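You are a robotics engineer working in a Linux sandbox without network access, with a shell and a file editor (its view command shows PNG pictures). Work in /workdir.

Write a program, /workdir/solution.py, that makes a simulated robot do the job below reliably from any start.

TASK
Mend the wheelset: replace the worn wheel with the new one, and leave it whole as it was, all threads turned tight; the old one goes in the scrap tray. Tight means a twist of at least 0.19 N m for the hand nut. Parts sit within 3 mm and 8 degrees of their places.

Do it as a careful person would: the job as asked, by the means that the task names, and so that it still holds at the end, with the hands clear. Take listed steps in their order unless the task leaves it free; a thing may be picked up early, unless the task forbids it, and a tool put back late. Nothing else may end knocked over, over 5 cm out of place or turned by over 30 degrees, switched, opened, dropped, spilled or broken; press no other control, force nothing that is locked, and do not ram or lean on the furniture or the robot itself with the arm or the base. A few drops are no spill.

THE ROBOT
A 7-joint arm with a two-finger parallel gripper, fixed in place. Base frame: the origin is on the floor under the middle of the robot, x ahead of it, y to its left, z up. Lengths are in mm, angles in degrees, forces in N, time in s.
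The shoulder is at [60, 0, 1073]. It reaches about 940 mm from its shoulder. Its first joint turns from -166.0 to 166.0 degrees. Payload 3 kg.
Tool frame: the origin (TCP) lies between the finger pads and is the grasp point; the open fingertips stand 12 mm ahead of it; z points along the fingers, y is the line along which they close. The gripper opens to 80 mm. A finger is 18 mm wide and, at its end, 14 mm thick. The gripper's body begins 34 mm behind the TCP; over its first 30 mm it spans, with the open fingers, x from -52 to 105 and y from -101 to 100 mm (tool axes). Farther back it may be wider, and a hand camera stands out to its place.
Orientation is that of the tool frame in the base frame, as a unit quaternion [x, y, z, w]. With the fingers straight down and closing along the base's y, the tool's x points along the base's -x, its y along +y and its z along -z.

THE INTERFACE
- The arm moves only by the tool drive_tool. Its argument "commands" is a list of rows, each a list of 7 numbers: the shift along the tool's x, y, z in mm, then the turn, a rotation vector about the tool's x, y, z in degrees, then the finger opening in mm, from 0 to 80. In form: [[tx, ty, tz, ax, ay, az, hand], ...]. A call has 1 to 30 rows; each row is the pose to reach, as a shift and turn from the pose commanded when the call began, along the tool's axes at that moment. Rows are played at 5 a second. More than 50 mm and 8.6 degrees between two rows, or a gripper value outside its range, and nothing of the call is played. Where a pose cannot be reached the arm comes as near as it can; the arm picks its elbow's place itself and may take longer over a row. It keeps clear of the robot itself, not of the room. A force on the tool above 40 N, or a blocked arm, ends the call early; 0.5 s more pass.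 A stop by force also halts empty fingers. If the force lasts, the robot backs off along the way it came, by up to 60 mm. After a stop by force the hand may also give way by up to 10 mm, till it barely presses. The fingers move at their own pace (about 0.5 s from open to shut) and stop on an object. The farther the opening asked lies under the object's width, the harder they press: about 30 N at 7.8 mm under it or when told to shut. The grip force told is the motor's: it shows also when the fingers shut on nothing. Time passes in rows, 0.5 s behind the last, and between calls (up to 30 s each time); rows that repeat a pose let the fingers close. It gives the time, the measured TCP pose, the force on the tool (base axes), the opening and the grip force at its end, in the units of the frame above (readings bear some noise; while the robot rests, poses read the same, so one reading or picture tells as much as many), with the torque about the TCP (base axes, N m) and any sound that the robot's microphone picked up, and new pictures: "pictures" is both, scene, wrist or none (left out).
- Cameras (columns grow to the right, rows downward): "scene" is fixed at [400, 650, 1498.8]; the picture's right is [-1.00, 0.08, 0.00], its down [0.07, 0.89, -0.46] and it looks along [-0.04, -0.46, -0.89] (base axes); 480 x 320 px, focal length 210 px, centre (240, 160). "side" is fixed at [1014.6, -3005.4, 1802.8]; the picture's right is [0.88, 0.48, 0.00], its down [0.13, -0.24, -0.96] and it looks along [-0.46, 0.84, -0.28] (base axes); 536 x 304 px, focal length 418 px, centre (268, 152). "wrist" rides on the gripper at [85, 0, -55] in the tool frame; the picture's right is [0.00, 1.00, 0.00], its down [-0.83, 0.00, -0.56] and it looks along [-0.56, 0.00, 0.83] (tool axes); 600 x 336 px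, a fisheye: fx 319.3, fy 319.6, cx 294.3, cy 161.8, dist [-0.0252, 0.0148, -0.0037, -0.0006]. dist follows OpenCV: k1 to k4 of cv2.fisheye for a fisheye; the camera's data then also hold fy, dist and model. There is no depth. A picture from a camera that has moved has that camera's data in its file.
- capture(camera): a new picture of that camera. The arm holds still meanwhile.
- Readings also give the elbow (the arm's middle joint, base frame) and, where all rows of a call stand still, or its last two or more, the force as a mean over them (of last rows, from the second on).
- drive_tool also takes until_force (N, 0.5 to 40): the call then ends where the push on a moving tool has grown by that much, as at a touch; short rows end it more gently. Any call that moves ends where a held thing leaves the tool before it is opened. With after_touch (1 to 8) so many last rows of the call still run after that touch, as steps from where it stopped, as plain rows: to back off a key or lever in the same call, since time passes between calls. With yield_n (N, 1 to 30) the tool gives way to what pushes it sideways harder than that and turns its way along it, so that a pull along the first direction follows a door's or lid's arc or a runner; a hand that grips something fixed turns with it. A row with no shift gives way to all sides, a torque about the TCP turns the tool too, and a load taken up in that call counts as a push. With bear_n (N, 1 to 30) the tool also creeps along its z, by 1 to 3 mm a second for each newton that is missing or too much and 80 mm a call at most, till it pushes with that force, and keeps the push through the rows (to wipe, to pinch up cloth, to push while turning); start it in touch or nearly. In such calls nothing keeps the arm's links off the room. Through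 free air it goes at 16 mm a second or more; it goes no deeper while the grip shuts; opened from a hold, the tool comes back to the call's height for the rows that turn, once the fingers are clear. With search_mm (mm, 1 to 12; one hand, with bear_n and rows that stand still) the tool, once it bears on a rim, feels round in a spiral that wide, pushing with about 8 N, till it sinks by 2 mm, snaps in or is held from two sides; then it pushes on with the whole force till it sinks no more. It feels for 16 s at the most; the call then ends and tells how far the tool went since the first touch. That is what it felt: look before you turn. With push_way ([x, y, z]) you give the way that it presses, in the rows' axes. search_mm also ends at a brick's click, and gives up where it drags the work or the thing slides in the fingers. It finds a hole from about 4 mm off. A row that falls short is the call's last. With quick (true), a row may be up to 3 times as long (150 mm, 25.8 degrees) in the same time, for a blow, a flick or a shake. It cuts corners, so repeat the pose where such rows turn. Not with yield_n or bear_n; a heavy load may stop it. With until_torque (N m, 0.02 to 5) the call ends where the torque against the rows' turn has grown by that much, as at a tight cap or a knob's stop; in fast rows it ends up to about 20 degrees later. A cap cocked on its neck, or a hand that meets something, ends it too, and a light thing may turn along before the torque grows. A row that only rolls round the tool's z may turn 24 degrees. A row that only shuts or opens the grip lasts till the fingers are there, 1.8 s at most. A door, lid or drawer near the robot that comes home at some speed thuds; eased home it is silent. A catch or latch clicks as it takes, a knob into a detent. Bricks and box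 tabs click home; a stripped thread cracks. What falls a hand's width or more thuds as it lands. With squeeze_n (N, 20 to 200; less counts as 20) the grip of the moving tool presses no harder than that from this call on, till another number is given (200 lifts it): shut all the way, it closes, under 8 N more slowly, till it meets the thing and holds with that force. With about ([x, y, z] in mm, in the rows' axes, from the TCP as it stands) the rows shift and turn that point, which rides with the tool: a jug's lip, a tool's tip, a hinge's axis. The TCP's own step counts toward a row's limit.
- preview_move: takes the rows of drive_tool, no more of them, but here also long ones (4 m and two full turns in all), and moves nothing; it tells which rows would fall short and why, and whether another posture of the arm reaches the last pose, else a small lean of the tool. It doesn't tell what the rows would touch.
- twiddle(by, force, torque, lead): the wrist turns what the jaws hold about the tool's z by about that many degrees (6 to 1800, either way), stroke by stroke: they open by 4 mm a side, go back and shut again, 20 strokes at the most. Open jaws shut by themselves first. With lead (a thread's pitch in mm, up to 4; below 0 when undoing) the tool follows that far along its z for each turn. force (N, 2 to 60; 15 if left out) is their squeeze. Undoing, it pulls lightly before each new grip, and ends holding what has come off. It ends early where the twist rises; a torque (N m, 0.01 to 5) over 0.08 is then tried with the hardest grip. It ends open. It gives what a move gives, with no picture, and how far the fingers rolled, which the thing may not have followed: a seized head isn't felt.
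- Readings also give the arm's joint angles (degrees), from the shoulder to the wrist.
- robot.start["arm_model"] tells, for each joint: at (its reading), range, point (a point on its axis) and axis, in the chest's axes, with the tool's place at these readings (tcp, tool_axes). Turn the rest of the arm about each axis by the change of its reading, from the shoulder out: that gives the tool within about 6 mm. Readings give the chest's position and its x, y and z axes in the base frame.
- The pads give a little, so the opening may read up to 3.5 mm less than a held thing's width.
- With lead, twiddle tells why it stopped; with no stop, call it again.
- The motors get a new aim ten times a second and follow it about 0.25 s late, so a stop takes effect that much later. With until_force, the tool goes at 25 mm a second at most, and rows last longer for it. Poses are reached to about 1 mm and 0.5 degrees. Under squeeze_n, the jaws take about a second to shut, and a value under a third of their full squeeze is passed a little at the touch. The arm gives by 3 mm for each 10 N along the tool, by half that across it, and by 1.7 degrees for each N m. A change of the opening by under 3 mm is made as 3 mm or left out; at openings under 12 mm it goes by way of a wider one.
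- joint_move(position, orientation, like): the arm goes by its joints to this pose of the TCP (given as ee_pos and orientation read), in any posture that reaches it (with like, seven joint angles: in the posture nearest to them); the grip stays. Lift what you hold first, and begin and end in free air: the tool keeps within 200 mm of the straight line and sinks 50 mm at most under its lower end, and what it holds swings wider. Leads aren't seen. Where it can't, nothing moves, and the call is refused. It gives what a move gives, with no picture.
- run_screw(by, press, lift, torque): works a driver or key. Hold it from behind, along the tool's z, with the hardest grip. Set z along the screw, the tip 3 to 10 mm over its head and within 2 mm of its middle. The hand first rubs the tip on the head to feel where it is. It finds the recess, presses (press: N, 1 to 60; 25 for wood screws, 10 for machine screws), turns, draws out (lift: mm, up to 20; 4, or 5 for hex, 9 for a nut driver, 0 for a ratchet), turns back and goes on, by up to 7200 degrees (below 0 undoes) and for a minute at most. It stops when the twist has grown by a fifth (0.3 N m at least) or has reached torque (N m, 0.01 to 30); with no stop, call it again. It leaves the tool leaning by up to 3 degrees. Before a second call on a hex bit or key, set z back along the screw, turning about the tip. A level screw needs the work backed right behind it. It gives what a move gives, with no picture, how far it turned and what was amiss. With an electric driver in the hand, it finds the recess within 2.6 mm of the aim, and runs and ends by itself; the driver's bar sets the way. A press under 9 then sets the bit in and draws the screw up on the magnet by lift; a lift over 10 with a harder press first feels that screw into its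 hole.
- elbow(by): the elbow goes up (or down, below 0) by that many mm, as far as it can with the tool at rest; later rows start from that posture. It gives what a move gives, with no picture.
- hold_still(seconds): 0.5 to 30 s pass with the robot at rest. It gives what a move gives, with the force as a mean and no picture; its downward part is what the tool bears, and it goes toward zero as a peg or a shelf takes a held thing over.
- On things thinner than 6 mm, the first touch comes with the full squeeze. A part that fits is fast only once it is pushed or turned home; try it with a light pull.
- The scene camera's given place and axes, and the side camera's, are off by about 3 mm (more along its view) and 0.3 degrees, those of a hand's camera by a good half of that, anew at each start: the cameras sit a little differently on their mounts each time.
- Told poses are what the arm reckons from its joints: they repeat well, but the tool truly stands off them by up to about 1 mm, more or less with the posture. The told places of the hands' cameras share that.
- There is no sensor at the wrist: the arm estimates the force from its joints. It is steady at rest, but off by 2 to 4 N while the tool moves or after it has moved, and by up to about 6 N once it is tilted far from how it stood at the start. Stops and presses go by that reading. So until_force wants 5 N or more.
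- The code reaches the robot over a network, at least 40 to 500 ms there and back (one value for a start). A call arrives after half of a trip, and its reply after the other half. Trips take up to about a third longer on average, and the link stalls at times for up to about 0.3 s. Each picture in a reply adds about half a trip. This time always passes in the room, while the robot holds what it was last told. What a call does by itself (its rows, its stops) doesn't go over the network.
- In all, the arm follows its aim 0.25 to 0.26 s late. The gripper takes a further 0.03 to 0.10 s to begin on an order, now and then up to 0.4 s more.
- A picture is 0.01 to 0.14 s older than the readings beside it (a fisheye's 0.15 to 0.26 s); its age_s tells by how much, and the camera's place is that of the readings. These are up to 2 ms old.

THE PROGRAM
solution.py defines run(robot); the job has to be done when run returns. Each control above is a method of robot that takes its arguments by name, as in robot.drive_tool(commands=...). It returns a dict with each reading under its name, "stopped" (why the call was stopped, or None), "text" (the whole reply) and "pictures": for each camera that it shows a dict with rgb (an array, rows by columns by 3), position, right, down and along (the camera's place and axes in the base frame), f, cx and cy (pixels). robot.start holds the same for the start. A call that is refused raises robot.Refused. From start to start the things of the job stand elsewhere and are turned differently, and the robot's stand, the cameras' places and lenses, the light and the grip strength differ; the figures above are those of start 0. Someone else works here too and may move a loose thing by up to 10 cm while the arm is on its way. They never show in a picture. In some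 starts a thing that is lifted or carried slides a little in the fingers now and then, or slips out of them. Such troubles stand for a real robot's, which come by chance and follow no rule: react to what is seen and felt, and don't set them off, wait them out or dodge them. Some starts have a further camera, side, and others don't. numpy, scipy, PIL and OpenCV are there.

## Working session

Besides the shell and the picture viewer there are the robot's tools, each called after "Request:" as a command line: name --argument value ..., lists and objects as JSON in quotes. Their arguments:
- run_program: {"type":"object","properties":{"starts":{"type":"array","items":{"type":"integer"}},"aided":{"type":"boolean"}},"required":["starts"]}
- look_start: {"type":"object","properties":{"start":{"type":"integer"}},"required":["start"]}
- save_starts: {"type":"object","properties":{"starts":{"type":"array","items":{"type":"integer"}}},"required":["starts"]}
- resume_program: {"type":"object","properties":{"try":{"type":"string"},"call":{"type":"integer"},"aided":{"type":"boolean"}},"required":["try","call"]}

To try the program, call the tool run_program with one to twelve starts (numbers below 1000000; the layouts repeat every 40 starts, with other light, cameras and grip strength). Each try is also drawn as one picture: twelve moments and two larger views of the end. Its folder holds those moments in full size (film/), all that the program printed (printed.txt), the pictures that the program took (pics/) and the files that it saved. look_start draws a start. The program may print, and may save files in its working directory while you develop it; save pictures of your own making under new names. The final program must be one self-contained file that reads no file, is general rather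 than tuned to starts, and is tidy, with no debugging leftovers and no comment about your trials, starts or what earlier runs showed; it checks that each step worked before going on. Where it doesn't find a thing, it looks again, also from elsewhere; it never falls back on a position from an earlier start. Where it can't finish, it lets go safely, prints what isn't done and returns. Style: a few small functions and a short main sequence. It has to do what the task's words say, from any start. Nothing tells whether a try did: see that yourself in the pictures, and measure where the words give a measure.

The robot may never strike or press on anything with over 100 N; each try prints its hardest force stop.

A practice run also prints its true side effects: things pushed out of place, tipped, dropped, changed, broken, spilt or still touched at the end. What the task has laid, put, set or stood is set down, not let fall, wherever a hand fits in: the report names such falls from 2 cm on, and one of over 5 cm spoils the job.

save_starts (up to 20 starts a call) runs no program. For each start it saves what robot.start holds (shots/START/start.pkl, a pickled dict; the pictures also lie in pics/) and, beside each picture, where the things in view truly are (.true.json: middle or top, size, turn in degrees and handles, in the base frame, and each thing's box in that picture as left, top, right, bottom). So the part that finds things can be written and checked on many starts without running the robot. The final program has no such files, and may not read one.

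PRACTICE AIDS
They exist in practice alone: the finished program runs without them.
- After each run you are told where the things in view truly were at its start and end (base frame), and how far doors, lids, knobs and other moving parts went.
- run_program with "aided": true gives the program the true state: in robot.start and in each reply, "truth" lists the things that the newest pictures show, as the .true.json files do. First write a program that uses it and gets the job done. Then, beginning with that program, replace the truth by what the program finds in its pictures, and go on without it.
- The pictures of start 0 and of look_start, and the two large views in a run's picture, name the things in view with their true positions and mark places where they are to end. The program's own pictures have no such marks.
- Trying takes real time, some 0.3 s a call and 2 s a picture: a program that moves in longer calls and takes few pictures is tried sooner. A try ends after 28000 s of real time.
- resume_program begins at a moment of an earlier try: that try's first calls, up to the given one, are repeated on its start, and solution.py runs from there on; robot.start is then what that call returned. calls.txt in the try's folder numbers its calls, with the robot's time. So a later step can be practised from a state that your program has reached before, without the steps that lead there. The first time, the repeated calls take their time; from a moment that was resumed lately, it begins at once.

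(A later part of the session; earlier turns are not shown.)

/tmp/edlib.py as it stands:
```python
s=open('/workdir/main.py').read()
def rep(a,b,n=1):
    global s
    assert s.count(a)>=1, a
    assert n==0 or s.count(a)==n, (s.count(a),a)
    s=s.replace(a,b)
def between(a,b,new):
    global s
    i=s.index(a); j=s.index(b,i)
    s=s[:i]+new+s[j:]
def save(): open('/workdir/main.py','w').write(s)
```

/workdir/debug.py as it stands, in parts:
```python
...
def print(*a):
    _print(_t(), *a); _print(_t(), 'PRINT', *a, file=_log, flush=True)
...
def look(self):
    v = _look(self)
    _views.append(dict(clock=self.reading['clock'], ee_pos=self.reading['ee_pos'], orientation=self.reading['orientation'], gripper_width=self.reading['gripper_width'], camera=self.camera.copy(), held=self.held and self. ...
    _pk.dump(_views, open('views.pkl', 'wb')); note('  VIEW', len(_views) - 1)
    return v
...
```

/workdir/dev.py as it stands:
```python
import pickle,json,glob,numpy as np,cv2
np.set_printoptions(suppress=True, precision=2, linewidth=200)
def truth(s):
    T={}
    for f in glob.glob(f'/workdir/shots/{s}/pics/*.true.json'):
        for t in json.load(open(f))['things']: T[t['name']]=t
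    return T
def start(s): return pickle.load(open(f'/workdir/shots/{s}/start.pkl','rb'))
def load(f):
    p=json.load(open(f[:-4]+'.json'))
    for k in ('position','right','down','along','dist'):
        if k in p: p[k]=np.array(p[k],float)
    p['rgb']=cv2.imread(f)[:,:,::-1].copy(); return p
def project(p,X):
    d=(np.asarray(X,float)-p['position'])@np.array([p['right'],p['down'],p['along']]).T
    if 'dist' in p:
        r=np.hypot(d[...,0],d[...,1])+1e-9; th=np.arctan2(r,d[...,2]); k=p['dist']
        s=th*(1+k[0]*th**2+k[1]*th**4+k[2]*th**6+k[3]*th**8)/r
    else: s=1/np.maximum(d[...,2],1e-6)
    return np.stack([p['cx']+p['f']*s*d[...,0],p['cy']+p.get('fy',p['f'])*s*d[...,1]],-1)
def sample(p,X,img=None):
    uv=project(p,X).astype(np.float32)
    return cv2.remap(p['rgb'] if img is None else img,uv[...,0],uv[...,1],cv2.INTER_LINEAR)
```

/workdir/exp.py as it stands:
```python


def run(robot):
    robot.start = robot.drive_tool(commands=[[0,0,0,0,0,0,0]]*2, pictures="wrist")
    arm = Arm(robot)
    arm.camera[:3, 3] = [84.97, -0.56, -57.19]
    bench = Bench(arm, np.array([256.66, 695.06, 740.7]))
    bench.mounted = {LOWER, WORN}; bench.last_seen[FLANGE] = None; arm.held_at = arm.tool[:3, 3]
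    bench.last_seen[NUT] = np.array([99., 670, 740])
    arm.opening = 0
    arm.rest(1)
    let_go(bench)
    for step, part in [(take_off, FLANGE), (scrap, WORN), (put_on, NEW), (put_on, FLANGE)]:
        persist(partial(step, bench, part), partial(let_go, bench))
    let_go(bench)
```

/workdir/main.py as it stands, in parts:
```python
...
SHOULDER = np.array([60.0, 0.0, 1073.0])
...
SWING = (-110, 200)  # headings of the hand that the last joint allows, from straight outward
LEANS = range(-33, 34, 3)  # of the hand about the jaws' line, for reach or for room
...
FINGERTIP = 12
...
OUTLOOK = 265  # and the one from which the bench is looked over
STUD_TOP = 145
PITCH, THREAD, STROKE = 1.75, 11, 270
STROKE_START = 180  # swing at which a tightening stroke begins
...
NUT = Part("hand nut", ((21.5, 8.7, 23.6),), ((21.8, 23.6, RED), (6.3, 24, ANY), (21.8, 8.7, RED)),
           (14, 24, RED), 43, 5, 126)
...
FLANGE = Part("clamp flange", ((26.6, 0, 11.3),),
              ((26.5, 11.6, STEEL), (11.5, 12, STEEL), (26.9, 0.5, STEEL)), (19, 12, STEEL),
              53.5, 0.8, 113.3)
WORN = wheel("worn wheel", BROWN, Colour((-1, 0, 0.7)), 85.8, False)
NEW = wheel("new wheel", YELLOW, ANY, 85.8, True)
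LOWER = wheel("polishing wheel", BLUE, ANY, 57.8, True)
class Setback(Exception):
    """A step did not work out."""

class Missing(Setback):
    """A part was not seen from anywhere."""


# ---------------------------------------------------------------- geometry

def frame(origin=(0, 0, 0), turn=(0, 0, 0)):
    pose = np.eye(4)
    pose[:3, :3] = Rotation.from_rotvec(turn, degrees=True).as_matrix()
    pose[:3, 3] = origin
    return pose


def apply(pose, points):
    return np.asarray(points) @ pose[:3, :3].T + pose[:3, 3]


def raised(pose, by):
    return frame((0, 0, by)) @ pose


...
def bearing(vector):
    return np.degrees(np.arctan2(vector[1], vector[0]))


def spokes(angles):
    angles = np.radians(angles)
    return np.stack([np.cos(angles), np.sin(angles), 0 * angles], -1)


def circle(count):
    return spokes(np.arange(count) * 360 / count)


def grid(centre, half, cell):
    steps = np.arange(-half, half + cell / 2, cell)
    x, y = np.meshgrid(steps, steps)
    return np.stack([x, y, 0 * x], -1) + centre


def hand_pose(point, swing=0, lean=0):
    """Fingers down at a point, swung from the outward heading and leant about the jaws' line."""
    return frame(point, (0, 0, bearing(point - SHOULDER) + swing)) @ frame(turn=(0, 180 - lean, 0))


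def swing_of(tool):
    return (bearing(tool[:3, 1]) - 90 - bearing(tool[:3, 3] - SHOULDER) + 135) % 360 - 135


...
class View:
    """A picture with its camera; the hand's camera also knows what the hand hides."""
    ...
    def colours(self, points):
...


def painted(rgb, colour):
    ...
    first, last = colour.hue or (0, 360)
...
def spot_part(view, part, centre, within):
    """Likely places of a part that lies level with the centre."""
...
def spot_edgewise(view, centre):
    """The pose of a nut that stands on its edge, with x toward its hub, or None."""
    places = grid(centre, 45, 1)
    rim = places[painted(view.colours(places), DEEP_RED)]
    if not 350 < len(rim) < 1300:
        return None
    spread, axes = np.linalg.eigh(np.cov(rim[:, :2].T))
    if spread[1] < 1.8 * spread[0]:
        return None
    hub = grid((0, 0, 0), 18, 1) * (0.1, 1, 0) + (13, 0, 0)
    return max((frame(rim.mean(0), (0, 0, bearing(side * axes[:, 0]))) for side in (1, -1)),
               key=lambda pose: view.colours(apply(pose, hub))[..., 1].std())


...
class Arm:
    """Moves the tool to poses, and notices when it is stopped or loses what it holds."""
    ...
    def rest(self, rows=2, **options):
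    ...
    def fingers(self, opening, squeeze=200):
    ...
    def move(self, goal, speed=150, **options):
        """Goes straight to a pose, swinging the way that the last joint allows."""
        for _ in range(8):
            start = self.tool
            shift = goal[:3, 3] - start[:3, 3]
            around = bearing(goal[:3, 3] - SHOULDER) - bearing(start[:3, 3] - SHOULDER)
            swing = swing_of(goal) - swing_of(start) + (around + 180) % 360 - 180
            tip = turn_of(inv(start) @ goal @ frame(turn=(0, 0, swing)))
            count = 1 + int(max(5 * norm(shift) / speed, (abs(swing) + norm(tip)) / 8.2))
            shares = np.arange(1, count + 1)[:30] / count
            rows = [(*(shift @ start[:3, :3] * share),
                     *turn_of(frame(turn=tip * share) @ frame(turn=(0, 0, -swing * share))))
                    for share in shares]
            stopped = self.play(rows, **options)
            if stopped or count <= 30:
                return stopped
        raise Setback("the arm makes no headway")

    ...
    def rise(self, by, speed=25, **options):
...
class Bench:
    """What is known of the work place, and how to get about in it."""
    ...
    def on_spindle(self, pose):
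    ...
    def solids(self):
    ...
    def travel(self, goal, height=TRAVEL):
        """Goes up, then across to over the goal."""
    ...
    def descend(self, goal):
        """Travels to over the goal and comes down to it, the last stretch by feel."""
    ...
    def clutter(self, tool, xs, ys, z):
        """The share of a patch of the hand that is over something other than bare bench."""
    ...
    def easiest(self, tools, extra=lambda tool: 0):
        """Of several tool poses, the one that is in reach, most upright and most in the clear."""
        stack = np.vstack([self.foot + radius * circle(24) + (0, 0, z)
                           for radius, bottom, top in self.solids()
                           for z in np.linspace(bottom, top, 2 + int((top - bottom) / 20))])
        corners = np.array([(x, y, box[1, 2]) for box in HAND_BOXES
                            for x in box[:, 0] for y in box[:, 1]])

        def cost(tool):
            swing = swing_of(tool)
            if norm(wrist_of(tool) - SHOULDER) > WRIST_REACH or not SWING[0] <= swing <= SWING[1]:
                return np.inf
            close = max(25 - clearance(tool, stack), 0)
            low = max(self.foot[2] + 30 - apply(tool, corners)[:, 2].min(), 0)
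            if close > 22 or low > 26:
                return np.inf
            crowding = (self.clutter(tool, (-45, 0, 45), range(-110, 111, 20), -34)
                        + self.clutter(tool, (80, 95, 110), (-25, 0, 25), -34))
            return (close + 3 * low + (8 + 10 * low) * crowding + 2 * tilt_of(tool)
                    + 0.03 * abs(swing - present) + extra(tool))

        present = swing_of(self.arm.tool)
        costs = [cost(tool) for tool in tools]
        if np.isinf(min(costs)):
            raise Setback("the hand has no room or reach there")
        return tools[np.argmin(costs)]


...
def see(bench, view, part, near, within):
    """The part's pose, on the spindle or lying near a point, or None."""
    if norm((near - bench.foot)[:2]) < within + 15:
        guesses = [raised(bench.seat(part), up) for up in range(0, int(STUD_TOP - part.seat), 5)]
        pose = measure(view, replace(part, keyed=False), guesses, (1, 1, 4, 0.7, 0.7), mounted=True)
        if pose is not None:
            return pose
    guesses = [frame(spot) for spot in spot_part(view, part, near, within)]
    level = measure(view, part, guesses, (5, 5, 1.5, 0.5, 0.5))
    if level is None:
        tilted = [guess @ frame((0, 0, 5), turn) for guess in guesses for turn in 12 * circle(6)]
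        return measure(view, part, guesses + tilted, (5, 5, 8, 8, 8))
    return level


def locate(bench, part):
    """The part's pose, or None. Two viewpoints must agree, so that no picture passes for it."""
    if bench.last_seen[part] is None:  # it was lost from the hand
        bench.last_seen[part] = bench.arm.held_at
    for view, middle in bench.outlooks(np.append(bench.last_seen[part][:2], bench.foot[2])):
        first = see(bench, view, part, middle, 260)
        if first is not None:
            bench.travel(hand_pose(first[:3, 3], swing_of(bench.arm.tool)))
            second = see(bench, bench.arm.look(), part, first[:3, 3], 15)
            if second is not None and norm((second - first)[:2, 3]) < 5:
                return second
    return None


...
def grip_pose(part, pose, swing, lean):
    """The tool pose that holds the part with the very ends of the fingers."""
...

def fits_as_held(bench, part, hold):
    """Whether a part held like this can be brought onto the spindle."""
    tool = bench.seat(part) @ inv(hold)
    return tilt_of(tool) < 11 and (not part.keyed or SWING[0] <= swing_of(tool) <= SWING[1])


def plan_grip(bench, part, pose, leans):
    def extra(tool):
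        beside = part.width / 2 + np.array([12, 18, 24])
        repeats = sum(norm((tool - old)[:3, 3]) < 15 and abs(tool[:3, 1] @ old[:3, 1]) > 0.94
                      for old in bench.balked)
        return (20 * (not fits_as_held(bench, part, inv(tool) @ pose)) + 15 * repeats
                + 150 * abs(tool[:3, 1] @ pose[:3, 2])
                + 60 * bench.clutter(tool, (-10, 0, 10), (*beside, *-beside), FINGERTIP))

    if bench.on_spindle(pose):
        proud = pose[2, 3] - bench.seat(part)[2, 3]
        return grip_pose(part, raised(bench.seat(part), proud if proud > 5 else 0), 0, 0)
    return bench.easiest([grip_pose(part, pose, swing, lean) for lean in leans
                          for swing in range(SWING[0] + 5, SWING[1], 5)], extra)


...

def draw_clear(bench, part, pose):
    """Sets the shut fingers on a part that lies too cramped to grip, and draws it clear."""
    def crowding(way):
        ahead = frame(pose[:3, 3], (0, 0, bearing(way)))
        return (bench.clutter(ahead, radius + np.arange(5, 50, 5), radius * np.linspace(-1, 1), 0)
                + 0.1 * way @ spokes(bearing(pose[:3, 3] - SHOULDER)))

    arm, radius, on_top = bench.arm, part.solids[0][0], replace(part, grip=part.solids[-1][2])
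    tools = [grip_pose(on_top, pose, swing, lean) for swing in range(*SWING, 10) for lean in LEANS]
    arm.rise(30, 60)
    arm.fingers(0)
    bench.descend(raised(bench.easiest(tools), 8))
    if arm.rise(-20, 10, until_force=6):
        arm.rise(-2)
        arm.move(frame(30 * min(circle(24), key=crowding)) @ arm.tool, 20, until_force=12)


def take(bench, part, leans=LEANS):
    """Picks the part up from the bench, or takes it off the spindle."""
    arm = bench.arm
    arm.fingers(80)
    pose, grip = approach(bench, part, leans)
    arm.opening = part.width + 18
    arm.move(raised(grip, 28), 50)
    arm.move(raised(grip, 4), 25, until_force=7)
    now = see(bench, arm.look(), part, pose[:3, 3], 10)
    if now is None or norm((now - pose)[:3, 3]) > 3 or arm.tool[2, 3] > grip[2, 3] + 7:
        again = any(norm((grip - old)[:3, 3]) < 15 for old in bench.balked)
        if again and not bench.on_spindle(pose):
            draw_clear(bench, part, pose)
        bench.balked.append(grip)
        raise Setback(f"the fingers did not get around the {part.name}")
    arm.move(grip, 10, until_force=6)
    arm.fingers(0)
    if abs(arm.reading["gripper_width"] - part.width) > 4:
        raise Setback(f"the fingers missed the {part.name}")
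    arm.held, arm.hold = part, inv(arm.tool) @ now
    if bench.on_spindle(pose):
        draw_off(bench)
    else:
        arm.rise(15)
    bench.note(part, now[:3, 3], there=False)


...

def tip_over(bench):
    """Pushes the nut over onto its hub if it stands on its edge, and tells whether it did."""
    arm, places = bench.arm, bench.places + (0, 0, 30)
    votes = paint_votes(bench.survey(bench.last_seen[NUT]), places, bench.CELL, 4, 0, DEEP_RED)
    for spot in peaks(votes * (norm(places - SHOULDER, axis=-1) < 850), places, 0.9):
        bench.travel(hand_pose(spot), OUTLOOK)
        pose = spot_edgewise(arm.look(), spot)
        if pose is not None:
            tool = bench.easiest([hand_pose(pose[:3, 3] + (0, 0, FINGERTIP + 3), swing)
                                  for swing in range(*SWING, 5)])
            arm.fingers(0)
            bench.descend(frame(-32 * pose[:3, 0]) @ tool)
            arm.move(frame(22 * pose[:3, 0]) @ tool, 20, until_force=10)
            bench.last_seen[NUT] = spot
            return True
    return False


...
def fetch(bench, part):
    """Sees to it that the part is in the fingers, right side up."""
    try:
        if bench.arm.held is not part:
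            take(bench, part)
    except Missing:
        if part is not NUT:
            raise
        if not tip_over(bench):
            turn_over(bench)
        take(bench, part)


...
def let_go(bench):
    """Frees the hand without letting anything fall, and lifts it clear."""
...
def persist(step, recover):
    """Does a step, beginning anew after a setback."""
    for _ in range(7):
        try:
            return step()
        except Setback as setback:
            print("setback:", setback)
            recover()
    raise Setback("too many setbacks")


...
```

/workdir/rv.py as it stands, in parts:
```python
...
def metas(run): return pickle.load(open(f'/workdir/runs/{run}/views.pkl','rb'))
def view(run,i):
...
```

```bash
cd /workdir && grep -B2 ">> spot_edgewise" runs/033_start111/log.txt | grep VIEW; python3 - <<'E'
import sys; sys.argv=['x']
from rv import *
import re
n=[int(x) for x in re.findall(r'VIEW (\d+)\n[^\n]*>> spot_edgewise',open('runs/033_start111/log.txt').read())][-1]
ims=[]
for run,i,c in [('039_start329',26,(424,462,770)),('039_start329',25,(424,462,770)),('039_start327',58,(-23,-680,760)),('039_start321',52,(583,-282,760))]:
    v,m=view(run,i)
    g=M.grid(np.array(c,float),60,0.4)[::-1]
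    ims.append(np.uint8(v.colours(g))[...,::-1])
cv2.imwrite('v/a.png',np.hstack(ims))
E
```

```text
 494.2   VIEW 13
```

View /workdir/v/a.png

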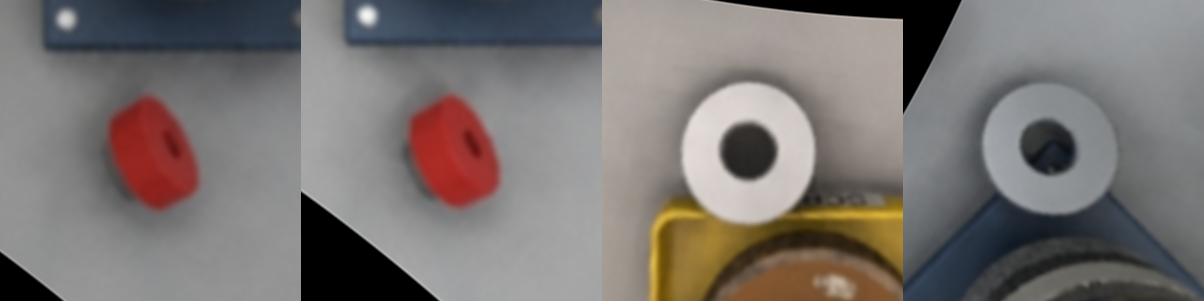

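```bash
cd /workdir && python3 - <<'E'
exec(open('/tmp/edlib.py').read())
rep('''    hub = grid((0, 0, 0), 18, 1) * (0.1, 1, 0) + (13, 0, 0)''','''    hub = grid((0, 0, 0), 18, 1) * (0.05, 1, 0) + (2 * np.sqrt(spread[0]) + 2.5, 0, 0)''')
rep('''    if spread[1] < 1.8 * spread[0]:''','''    if spread[1] < 1.5 * spread[0]:''')
rep("350 < len(rim) < 1300","350 < len(rim) < 1400")
rep('''class Missing(Setback):
    """A part was not seen from anywhere."""
''','''class Missing(Setback):
    """A part was not seen from anywhere."""


class Cramped(Setback):
    """The hand cannot get at a place."""
''')
rep('''raise Setback("the hand has no room or reach there")''','''raise Cramped("the hand has no room or reach there")''')
rep('''STUD_TOP = 145
''','''WORK_PLACE = 340  # radius around the spindle; what lies beyond it belongs to other jobs
STUD_TOP = 145
''')
rep('''    guesses = [frame(spot) for spot in spot_part(view, part, near, within)]
''','''    guesses = [frame(spot) for spot in spot_part(view, part, near, within)
               if norm(spot - bench.foot) < WORK_PLACE]
''')
between("        first = see(bench, view, part, middle, 260)","    return None\n\n\ndef check_hold",'''        pose, swing = see(bench, view, part, middle, 260), swing_of(bench.arm.tool)
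        for swing in (swing, swing - 90 * np.sign(swing - 45)):
            if pose is not None:
                bench.travel(hand_pose(pose[:3, 3], swing))
                before, pose = pose, see(bench, bench.arm.look(), part, pose[:3, 3], 15)
                if pose is not None and norm((pose - before)[:2, 3]) < 5:
                    return pose
''')
between("def draw_clear(","def take(",'')
rep('''        again = any(norm((grip - old)[:3, 3]) < 15 for old in bench.balked)
        if again and not bench.on_spindle(pose):
            draw_clear(bench, part, pose)
        bench.balked.append(grip)
        raise Setback(f"the fingers did not get around the {part.name}")
''','''        again = any(norm((grip - old)[:3, 3]) < 15 for old in bench.balked)
        bench.balked.append(grip)
        raise (Cramped if again else Setback)(f"the fingers did not get around the {part.name}")
''')
rep('''def tip_over(bench):''','''def draw_clear(bench, part):
    """Sets the shut fingers on a part that lies too cramped to grip, and draws it clear."""
    def crowding(way):
        return (bench.clutter(frame(place, (0, 0, bearing(way))), radius + np.arange(5, 50, 5),
                              radius * np.linspace(-1, 1), 0)
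                + 0.1 * way @ spokes(bearing(place - SHOULDER))
                + 0.02 * max(130 - norm(place + 35 * way - bench.foot), 0))

    arm, place = bench.arm, bench.last_seen[part]
    radius, (top_radius, _, top) = part.solids[0][0], part.solids[-1]
    way = min(circle(24), key=crowding)
    touch = frame(place + 0.5 * top_radius * way + (0, 0, top - part.grip))
    tool = bench.easiest([grip_pose(part, touch, swing, lean)
                          for swing in range(*SWING, 5) for lean in LEANS])
    bench.travel(arm.tool)
    arm.fingers(0)
    bench.descend(raised(tool, 12))
    if arm.rise(-26, 10, until_force=6):
        arm.rise(-2)
        arm.move(frame(35 * way - (0, 0, 1)) @ arm.tool, 20, until_force=15)


def tip_over(bench):''')
rep('''            take(bench, part)
    except Missing:''','''            take(bench, part)
    except Cramped:
        if part not in bench.mounted:
            draw_clear(bench, part)
        raise
    except Missing:''')
rep("for _ in range(7):\n        try:\n            return step()","for _ in range(8):\n        try:\n            return step()")
save()
E
python3 - <<'E'
import sys; sys.argv=['x']
from rv import *
import rv
def show(v,c):
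    p=M.spot_edgewise(v,np.array(c,float))
    places = M.grid(np.array(c,float), 45, 1); rim = places[M.painted(v.colours(places), M.DEEP_RED)]
    sp,ax=np.linalg.eigh(np.cov(rim[:, :2].T))
    hub = M.grid((0, 0, 0), 18, 1) * (0.05, 1, 0) + (2 * np.sqrt(sp[0]) + 2.5, 0, 0)
    print(len(rim),round(sp[1]/sp[0],2), None if p is None else round(M.bearing(p[:3,0])), [round(float(v.colours(M.apply(M.frame(rim.mean(0), (0, 0, M.bearing(s * ax[:, 0]))), hub))[..., 1].std()),1) for s in (1,-1)])
for run,i,c in [('039_start329',26,(424,462,770)),('039_start329',25,(424,462,770)),('039_start329',53,(476,489,770))]:
    show(view(run,i)[0],c)
f=rv.files
m=metas('033_start111')[13]
for fn in glob.glob('runs/033_start111/pics/*_wrist.png'):
    p=load(fn)
    if np.allclose(p['position'],m['position'],atol=.05):
        a=M.Arm.__new__(M.Arm); a.reading=m; a.camera=m['camera']; a.held=None
        show(M.View(p,a),(467,483,770))
E
grep -A2 -- "-> spot_edgewise" runs/033_start111/log.txt
```

```text
1047 2.22 -155 [11.7, 4.1]
1071 2.01 -155 [14.5, 4.3]
1071 2.02 78 [11.2, 17.6]
793 4.09 12 [29.9, 39.3]
 494.2   -> spot_edgewise [[  0.98  -0.2    0.   463.53]
 [  0.2    0.98   0.   478.96]
 [  0.     0.     1.   770.5 ]
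```

```bash
cd /workdir && cat > t8.py <<'E'
import sys; sys.argv=['x']
from rv import *
def show(v,c):
    p=M.spot_edgewise(v,np.array(c,float))
    places = M.grid(np.array(c,float), 45, 1); rim = places[M.painted(v.colours(places), M.DEEP_RED)]
    sp,ax=np.linalg.eigh(np.cov(rim[:, :2].T))
    out=[]
    for off in (1.6*np.sqrt(sp[0])+6, np.sqrt(sp[0])+9.5):
      hub = M.grid((0, 0, 0), 18, 1) * (0.05, 1, 0) + (off, 0, 0)
      for s in (1,-1):
        c_=v.colours(M.apply(M.frame(rim.mean(0), (0, 0, M.bearing(s * ax[:, 0]))), hub))
        out.append((round(M.bearing(s*ax[:,0])),round(float(c_[...,1].std()),1),round(float(c_[...,1][M.painted(c_,M.STEEL)].std()),1)))
    print(len(rim),round(np.sqrt(sp[0]),1), None if p is None else round(M.bearing(p[:3,0])), out)
for run,i,c in [('039_start329',26,(424,462,770)),('039_start329',25,(424,462,770)),('039_start329',53,(476,489,770))]:
    show(view(run,i)[0],c)
m=metas('033_start111')[13]
for fn in glob.glob('runs/033_start111/pics/*_wrist.png'):
    p=load(fn)
    if np.allclose(p['position'],m['position'],atol=.05):
        a=M.Arm.__new__(M.Arm); a.reading=m; a.camera=m['camera']; a.held=None
        show(M.View(p,a),(467,483,770))
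E
python3 t8.py
```

```text
1047 7.5 -155 [(-155, 11.0, 11.0), (25, 3.8, 3.8), (-155, 12.4, 12.4), (25, 5.2, 5.2)]
1071 7.8 -155 [(-155, 13.6, 13.6), (25, 4.1, 4.1), (-155, 15.9, 15.9), (25, 5.9, 5.9)]
1071 7.8 78 [(-102, 10.7, 10.7), (78, 16.5, 25.1), (-102, 11.9, 11.9), (78, 20.0, 26.1)]
793 5.7 12 [(-168, 24.7, 20.9), (12, 33.1, 33.1), (-168, 24.2, 20.9), (12, 32.6, 32.6)]
```

```bash
cd /workdir && cat > mkresume.py <<'E'
"""mkresume.py run:clock:step ... -> solution.py that resumes after a slip; picks by robot clock"""
import re,sys
cases={}
for a in sys.argv[1:]:
    run,clock,k=a.split(':'); L=open(f'runs/{run}/log.txt').read()
    foot,cam=[[float(v) for v in m.split()] for m in re.findall(r'\[([^]]*)\]',re.search('FOOT.*',L).group())]
    key=re.search(r' KEY (\S+)',L)
    call=[l.split()[0] for l in open(f'runs/{run}/calls.txt') if f' {clock} s' in l]
    print(run,'call',call)
    cases[float(clock)]=(foot,cam,float(key.group(1)) if key and int(k)>=3 else None,int(k))
open('exp.py','w').write(f'''

CASES={cases}
def run(robot):
    foot, cam, key, k = CASES[min(CASES, key=lambda c: abs(c - robot.start['clock']))]
    robot.start = robot.drive_tool(commands=[[0,0,0,0,0,0,0]]*2, pictures="wrist")
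    arm = Arm(robot); arm.camera[:3, 3] = cam; arm.opening = 0
    bench = Bench(arm, np.array(foot)); bench.key = key
    step, part = [(take_off, NUT), (take_off, FLANGE), (scrap, WORN), (put_on, NEW), (put_on, FLANGE), (put_on, NUT)][k]
    bench.mounted = set([[WORN, FLANGE], [WORN], [], [], [NEW], [NEW, FLANGE]][k] + [LOWER])
    bench.last_seen[part] = None; arm.held_at = arm.tool[:3, 3]
    arm.rest(1); let_go(bench)
    try: persist(partial(step, bench, part), partial(let_go, bench)); print('done')
    except Setback as e: print('failed', e)
    let_go(bench)
''')
open('solution.py','w').write(''.join(open(f).read() for f in ('main.py','debug.py','exp.py')))
E
python3 mkresume.py 039_start329:153.3:0 039_start321:440.4:1 039_start327:469.8:4 034_start314:196.5:1
```

```text
039_start329 call ['96']
039_start321 call ['233']
039_start327 call ['292']
034_start314 call ['121']
```

Request:
resume_program --try "039_start329" --call 96

```text
start 329: the program ran to its end; ended at 800 s after 342 calls; force stops 0; side effects: none; picture: runs/040_start329/film.png
truly, at the start (base frame, mm): roughing wheel middle [440.0, 573.0, 784.0], turned 0.0 degrees; polishing wheel middle [440.0, 573.0, 812.0], turned 0.0 degrees; new wheel middle [285.0, 633.0, 754.0], turned -27.0 degrees; clamp flange middle [440.0, 573.0, 859.0], turned 0.0 degrees; hand nut middle [440.0, 573.0, 878.0], turned 0.0 degrees; worn wheel middle [440.0, 573.0, 840.0], turned 0.0 degrees; scrap tray top [597.0, 618.0, 744.0], turned 180.0 degrees; spray carton middle [170.0, 448.0, 751.0], turned 90.0 degrees; cloth carton middle [172.0, 568.0, 749.0], turned 90.0 degrees; teal mailer right inner wall middle [84.0, 505.0, 741.0], turned to 0.0 degrees (shut 90.0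, open 0.0); teal mailer right wall top middle [50.0, 505.0, 741.0], turned to 0.0 degrees (shut 90.0, open 0.0); teal mailer right outer wall middle [15.0, 505.0, 741.0], turned to -0.0 degrees (shut 90.0, open 0.0); teal mailer right front ear middle [5.0, 418.0, 741.0], turned to -0.0 degrees (shut 90.0, open 0.0); teal mailer right back ear middle [5.0, 592.0, 741.0], turned to 0.0 degrees (shut 90.0, open 0.0)
truly, at the end (base frame, mm): roughing wheel middle [440.0, 573.0, 784.0], turned 0.0 degrees; polishing wheel middle [440.0, 573.0, 812.0], turned 1.0 degrees; new wheel middle [285.0, 633.0, 754.0], turned -27.0 degrees; clamp flange middle [440.0, 573.0, 859.0], turned 1.0 degrees; hand nut middle [423.0, 462.0, 759.0], turned -67.0 degrees; worn wheel middle [440.0, 573.0, 840.0], turned 1.0 degrees; scrap tray top [597.0, 618.0, 744.0], turned 180.0 degrees; spray carton middle [170.0, 448.0, 751.0], turned 90.0 degrees
truly, parts that move: teal mailer right inner wall turns from 90 (shut) to 0 (open) degrees: 0 at the start, 0 to 0 on the way, 0 at the end; teal mailer right wall top turns from 90 (shut) to 0 (open) degrees: 0 at the start, 0 to 0 on the way, 0 at the end; teal mailer right outer wall turns from 90 (shut) to 0 (open) degrees: -0 at the start, -0 to -0 on the way, -0 at the end; teal mailer right front ear turns from 90 (shut) to 0 (open) degrees: -0 at the start, -0 to -0 on the way, -0 at the end; teal mailer right back ear turns from 90 (shut) to 0 (open) degrees: 0 at the start, 0 to 0 on the way, 0 at the end; teal mailer right lid wing turns from 90 (shut) to 0 (open) degrees: 0 at the start, 0 to 0 on the way, 0 at the end
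 233.9 setback: the hand did not get down to its place
 302.0 setback: the hand did not get down to its place
 380.6 setback: the hand did not get down to its place
 461.3 setback: the hand did not get down to its place
 542.7 setback: the hand did not get down to its place
 624.8 setback: the hand did not get down to its place
 705.7 setback: the hand did not get down to its place
 790.9 setback: the hand did not get down to its place
 796.5 failed too many setbacks
```

Request:
resume_program --try "039_start321" --call 233

```text
start 321: the program ran to its end; ended at 529 s after 52 calls; force stops 0; side effects: none; picture: runs/041_start321/film.png
truly, at the start (base frame, mm): roughing wheel middle [589.0, -363.0, 784.0], turned -135.0 degrees; polishing wheel middle [589.0, -363.0, 812.0], turned -135.0 degrees; new wheel middle [725.0, -268.0, 754.0], turned 159.0 degrees; clamp flange middle [589.0, -363.0, 859.0], turned -135.0 degrees; hand nut middle [589.0, -363.0, 878.0], turned -135.0 degrees; worn wheel middle [589.0, -363.0, 840.0], turned -135.0 degrees; scrap tray top [510.0, -506.0, 744.0], turned 45.0 degrees
truly, at the end (base frame, mm): roughing wheel middle [589.0, -363.0, 784.0], turned -135.0 degrees; polishing wheel middle [589.0, -363.0, 812.0], turned -135.0 degrees; new wheel middle [725.0, -268.0, 754.0], turned 159.0 degrees; clamp flange middle [629.0, -154.0, 746.0], turned 48.0 degrees; hand nut middle [511.0, -224.0, 752.0], turned -16.0 degrees; worn wheel middle [589.0, -363.0, 840.0], turned -135.0 degrees; scrap tray top [510.0, -506.0, 744.0], turned 45.0 degrees
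truly, parts that move: teal mailer right inner wall turns from 90 (shut) to 0 (open) degrees: 0 at the start, 0 to 0 on the way, 0 at the end; teal mailer right wall top turns from 90 (shut) to 0 (open) degrees: 0 at the start, 0 to 0 on the way, 0 at the end; teal mailer right outer wall turns from 90 (shut) to 0 (open) degrees: -0 at the start, -0 to -0 on the way, -0 at the end; teal mailer right back ear turns from 90 (shut) to 0 (open) degrees: 0 at the start, 0 to 0 on the way, 0 at the end; teal mailer right front ear turns from 90 (shut) to 0 (open) degrees: -0 at the start, -0 to -0 on the way, -0 at the end; teal mailer right lid wing turns from 90 (shut) to 0 (open) degrees: 0 at the start, 0 to 0 on the way, 0 at the end; teal mailer front wall turns from 90 (shut) to 0 (open) degrees: 0 at the start, 0 to 0 on the way, 0 at the end
 472.0 setback: the hand has no room or reach there
 522.1 done
```

Request:
resume_program --try "039_start327" --call 292

```text
start 327: the program ran to its end; ended at 565 s after 65 calls; force stops 0; side effects: none; picture: runs/042_start327/film.png
truly, at the start (base frame, mm): roughing wheel middle [160.0, -723.0, 784.0], turned 180.0 degrees; polishing wheel middle [160.0, -723.0, 812.0], turned -180.0 degrees; new wheel middle [317.0, -624.0, 754.0], turned 74.0 degrees; clamp flange middle [160.0, -723.0, 859.0], turned 180.0 degrees; hand nut middle [160.0, -723.0, 878.0], turned 180.0 degrees; worn wheel middle [160.0, -723.0, 840.0], turned -180.0 degrees; scrap tray top [3.0, -768.0, 744.0], turned 0.0 degrees
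truly, at the end (base frame, mm): roughing wheel middle [160.0, -723.0, 784.0], turned -180.0 degrees; polishing wheel middle [160.0, -723.0, 812.0], turned -180.0 degrees; new wheel middle [160.0, -724.0, 840.0], turned -179.0 degrees; clamp flange middle [160.0, -723.0, 859.0], turned -75.0 degrees; hand nut middle [288.0, -733.0, 752.0], turned -99.0 degrees; worn wheel middle [3.0, -768.0, 758.0], turned 132.0 degrees; scrap tray top [3.0, -768.0, 744.0], turned 0.0 degrees
truly, parts that move: teal mailer right inner wall turns from 90 (shut) to 0 (open) degrees: 0 at the start, 0 to 0 on the way, 0 at the end; teal mailer right outer wall turns from 90 (shut) to 0 (open) degrees: -0 at the start, -0 to -0 on the way, -0 at the end; teal mailer right lid wing turns from 90 (shut) to 0 (open) degrees: 0 at the start, 0 to 0 on the way, 0 at the end; teal mailer right front ear turns from 90 (shut) to 0 (open) degrees: -0 at the start, -0 to -0 on the way, -0 at the end; teal mailer back wall turns from 90 (shut) to 0 (open) degrees: -0 at the start, -0 to -0 on the way, -0 at the end; teal mailer front wall turns from 90 (shut) to 0 (open) degrees: 0 at the start, 0 to 0 on the way, 0 at the end; teal mailer right wall top turns from 90 (shut) to 0 (open) degrees: 0 at the start, 0 to 0 on the way, 0 at the end
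 506.9 setback: the clamp flange needs another grip
 508.2 while letting go: the clamp flange slipped out of the fingers
 559.1 done
```

```bash
cd /workdir && grep -m2 -B1 "PRINT" runs/040_start329/log.txt | cut -c1-130; python3 - <<'E'
exec(open('/tmp/edlib.py').read())
between("            tool = bench.easiest([hand_pose(pose[:3, 3] + (0, 0, FINGERTIP + 3), swing)","            bench.last_seen[NUT] = spot",'''            start, end = apply(pose, [(-32, 0, 0), (22, 0, 0)])
            tight = min(start, end, key=lambda point: norm(point - bench.foot))
            tool = bench.easiest(grips(NUT, frame(tight - (0, 0, 2))))
            arm.fingers(0)
            bench.descend(frame(start - tight) @ tool)
            arm.move(frame(end - tight) @ tool, 20, until_force=10)
''')
rep('''    tool = bench.easiest([grip_pose(part, touch, swing, lean)
                          for swing in range(*SWING, 5) for lean in LEANS])
''','''    tool = bench.easiest(grips(part, touch))
''')
rep('''    return bench.easiest([grip_pose(part, pose, swing, lean) for lean in leans
                          for swing in range(SWING[0] + 5, SWING[1], 5)], extra)
''','''    return bench.easiest(grips(part, pose, leans), extra)
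''')
rep('''def fits_as_held(''','''def grips(part, pose, leans=LEANS):
    return [grip_pose(part, pose, swing, lean)
            for lean in leans for swing in range(SWING[0] + 5, SWING[1], 5)]


def fits_as_held(''')
save()
E
python3 mkresume.py 039_start329:153.3:0 034_start314:196.5:1 019_start111:421.2:5
```

```text
 233.9 #41 rows 6 {'until_force': 10} p [453.3, 474.6, 797.1] sw 26.4 tilt 0.6 F [-0.7, -1.5, 3.4] Tz 0.14 w 0.0 g 24.3 j [ 46  35
 233.9 PRINT setback: the hand did not get down to its place
--
 302.0 #78 rows 5 {'until_force': 10} p [453.9, 474.0, 796.8] sw 26.7 tilt 0.4 F [0.7, -0.8, 2.0] Tz 0.09 w 0.0 g 26.1 j [ 54  35 
 302.0 PRINT setback: the hand did not get down to its place
039_start329 call ['96']
034_start314 call ['121']
019_start111 call ['256']
```

Request:
resume_program --try "039_start329" --call 96

```text
start 329: the program ran to its end; ended at 286 s after 75 calls; force stops 0; side effects: none; picture: runs/043_start329/film.png
truly, at the start (base frame, mm): roughing wheel middle [440.0, 573.0, 784.0], turned 0.0 degrees; polishing wheel middle [440.0, 573.0, 812.0], turned 0.0 degrees; new wheel middle [285.0, 633.0, 754.0], turned -27.0 degrees; clamp flange middle [440.0, 573.0, 859.0], turned 0.0 degrees; hand nut middle [440.0, 573.0, 878.0], turned 0.0 degrees; worn wheel middle [440.0, 573.0, 840.0], turned 0.0 degrees; scrap tray top [597.0, 618.0, 744.0], turned 180.0 degrees; spray carton middle [170.0, 448.0, 751.0], turned 90.0 degrees; cloth carton middle [172.0, 568.0, 749.0], turned 90.0 degrees; teal mailer right inner wall middle [84.0, 505.0, 741.0], turned to 0.0 degrees (shut 90.0, open 0.0); teal mailer right wall top middle [50.0, 505.0, 741.0], turned to 0.0 degrees (shut 90.0, open 0.0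); teal mailer right outer wall middle [15.0, 505.0, 741.0], turned to -0.0 degrees (shut 90.0, open 0.0); teal mailer right front ear middle [5.0, 418.0, 741.0], turned to -0.0 degrees (shut 90.0, open 0.0); teal mailer right back ear middle [5.0, 592.0, 741.0], turned to 0.0 degrees (shut 90.0, open 0.0)
truly, at the end (base frame, mm): roughing wheel middle [440.0, 573.0, 784.0], turned 0.0 degrees; polishing wheel middle [440.0, 573.0, 812.0], turned 0.0 degrees; new wheel middle [285.0, 633.0, 754.0], turned -27.0 degrees; clamp flange middle [440.0, 573.0, 859.0], turned 0.0 degrees; hand nut middle [315.0, 473.0, 752.0], turned -63.0 degrees; worn wheel middle [440.0, 573.0, 840.0], turned 0.0 degrees; scrap tray top [597.0, 618.0, 744.0], turned 180.0 degrees; spray carton middle [170.0, 448.0, 751.0], turned 90.0 degrees
truly, parts that move: teal mailer right inner wall turns from 90 (shut) to 0 (open) degrees: 0 at the start, 0 to 0 on the way, 0 at the end; teal mailer right wall top turns from 90 (shut) to 0 (open) degrees: 0 at the start, 0 to 0 on the way, 0 at the end; teal mailer right outer wall turns from 90 (shut) to 0 (open) degrees: -0 at the start, -0 to -0 on the way, -0 at the end; teal mailer right front ear turns from 90 (shut) to 0 (open) degrees: -0 at the start, -0 to -0 on the way, -0 at the end; teal mailer right back ear turns from 90 (shut) to 0 (open) degrees: 0 at the start, 0 to 0 on the way, 0 at the end; teal mailer right lid wing turns from 90 (shut) to 0 (open) degrees: 0 at the start, 0 to 0 on the way, 0 at the end
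 281.0 done
```

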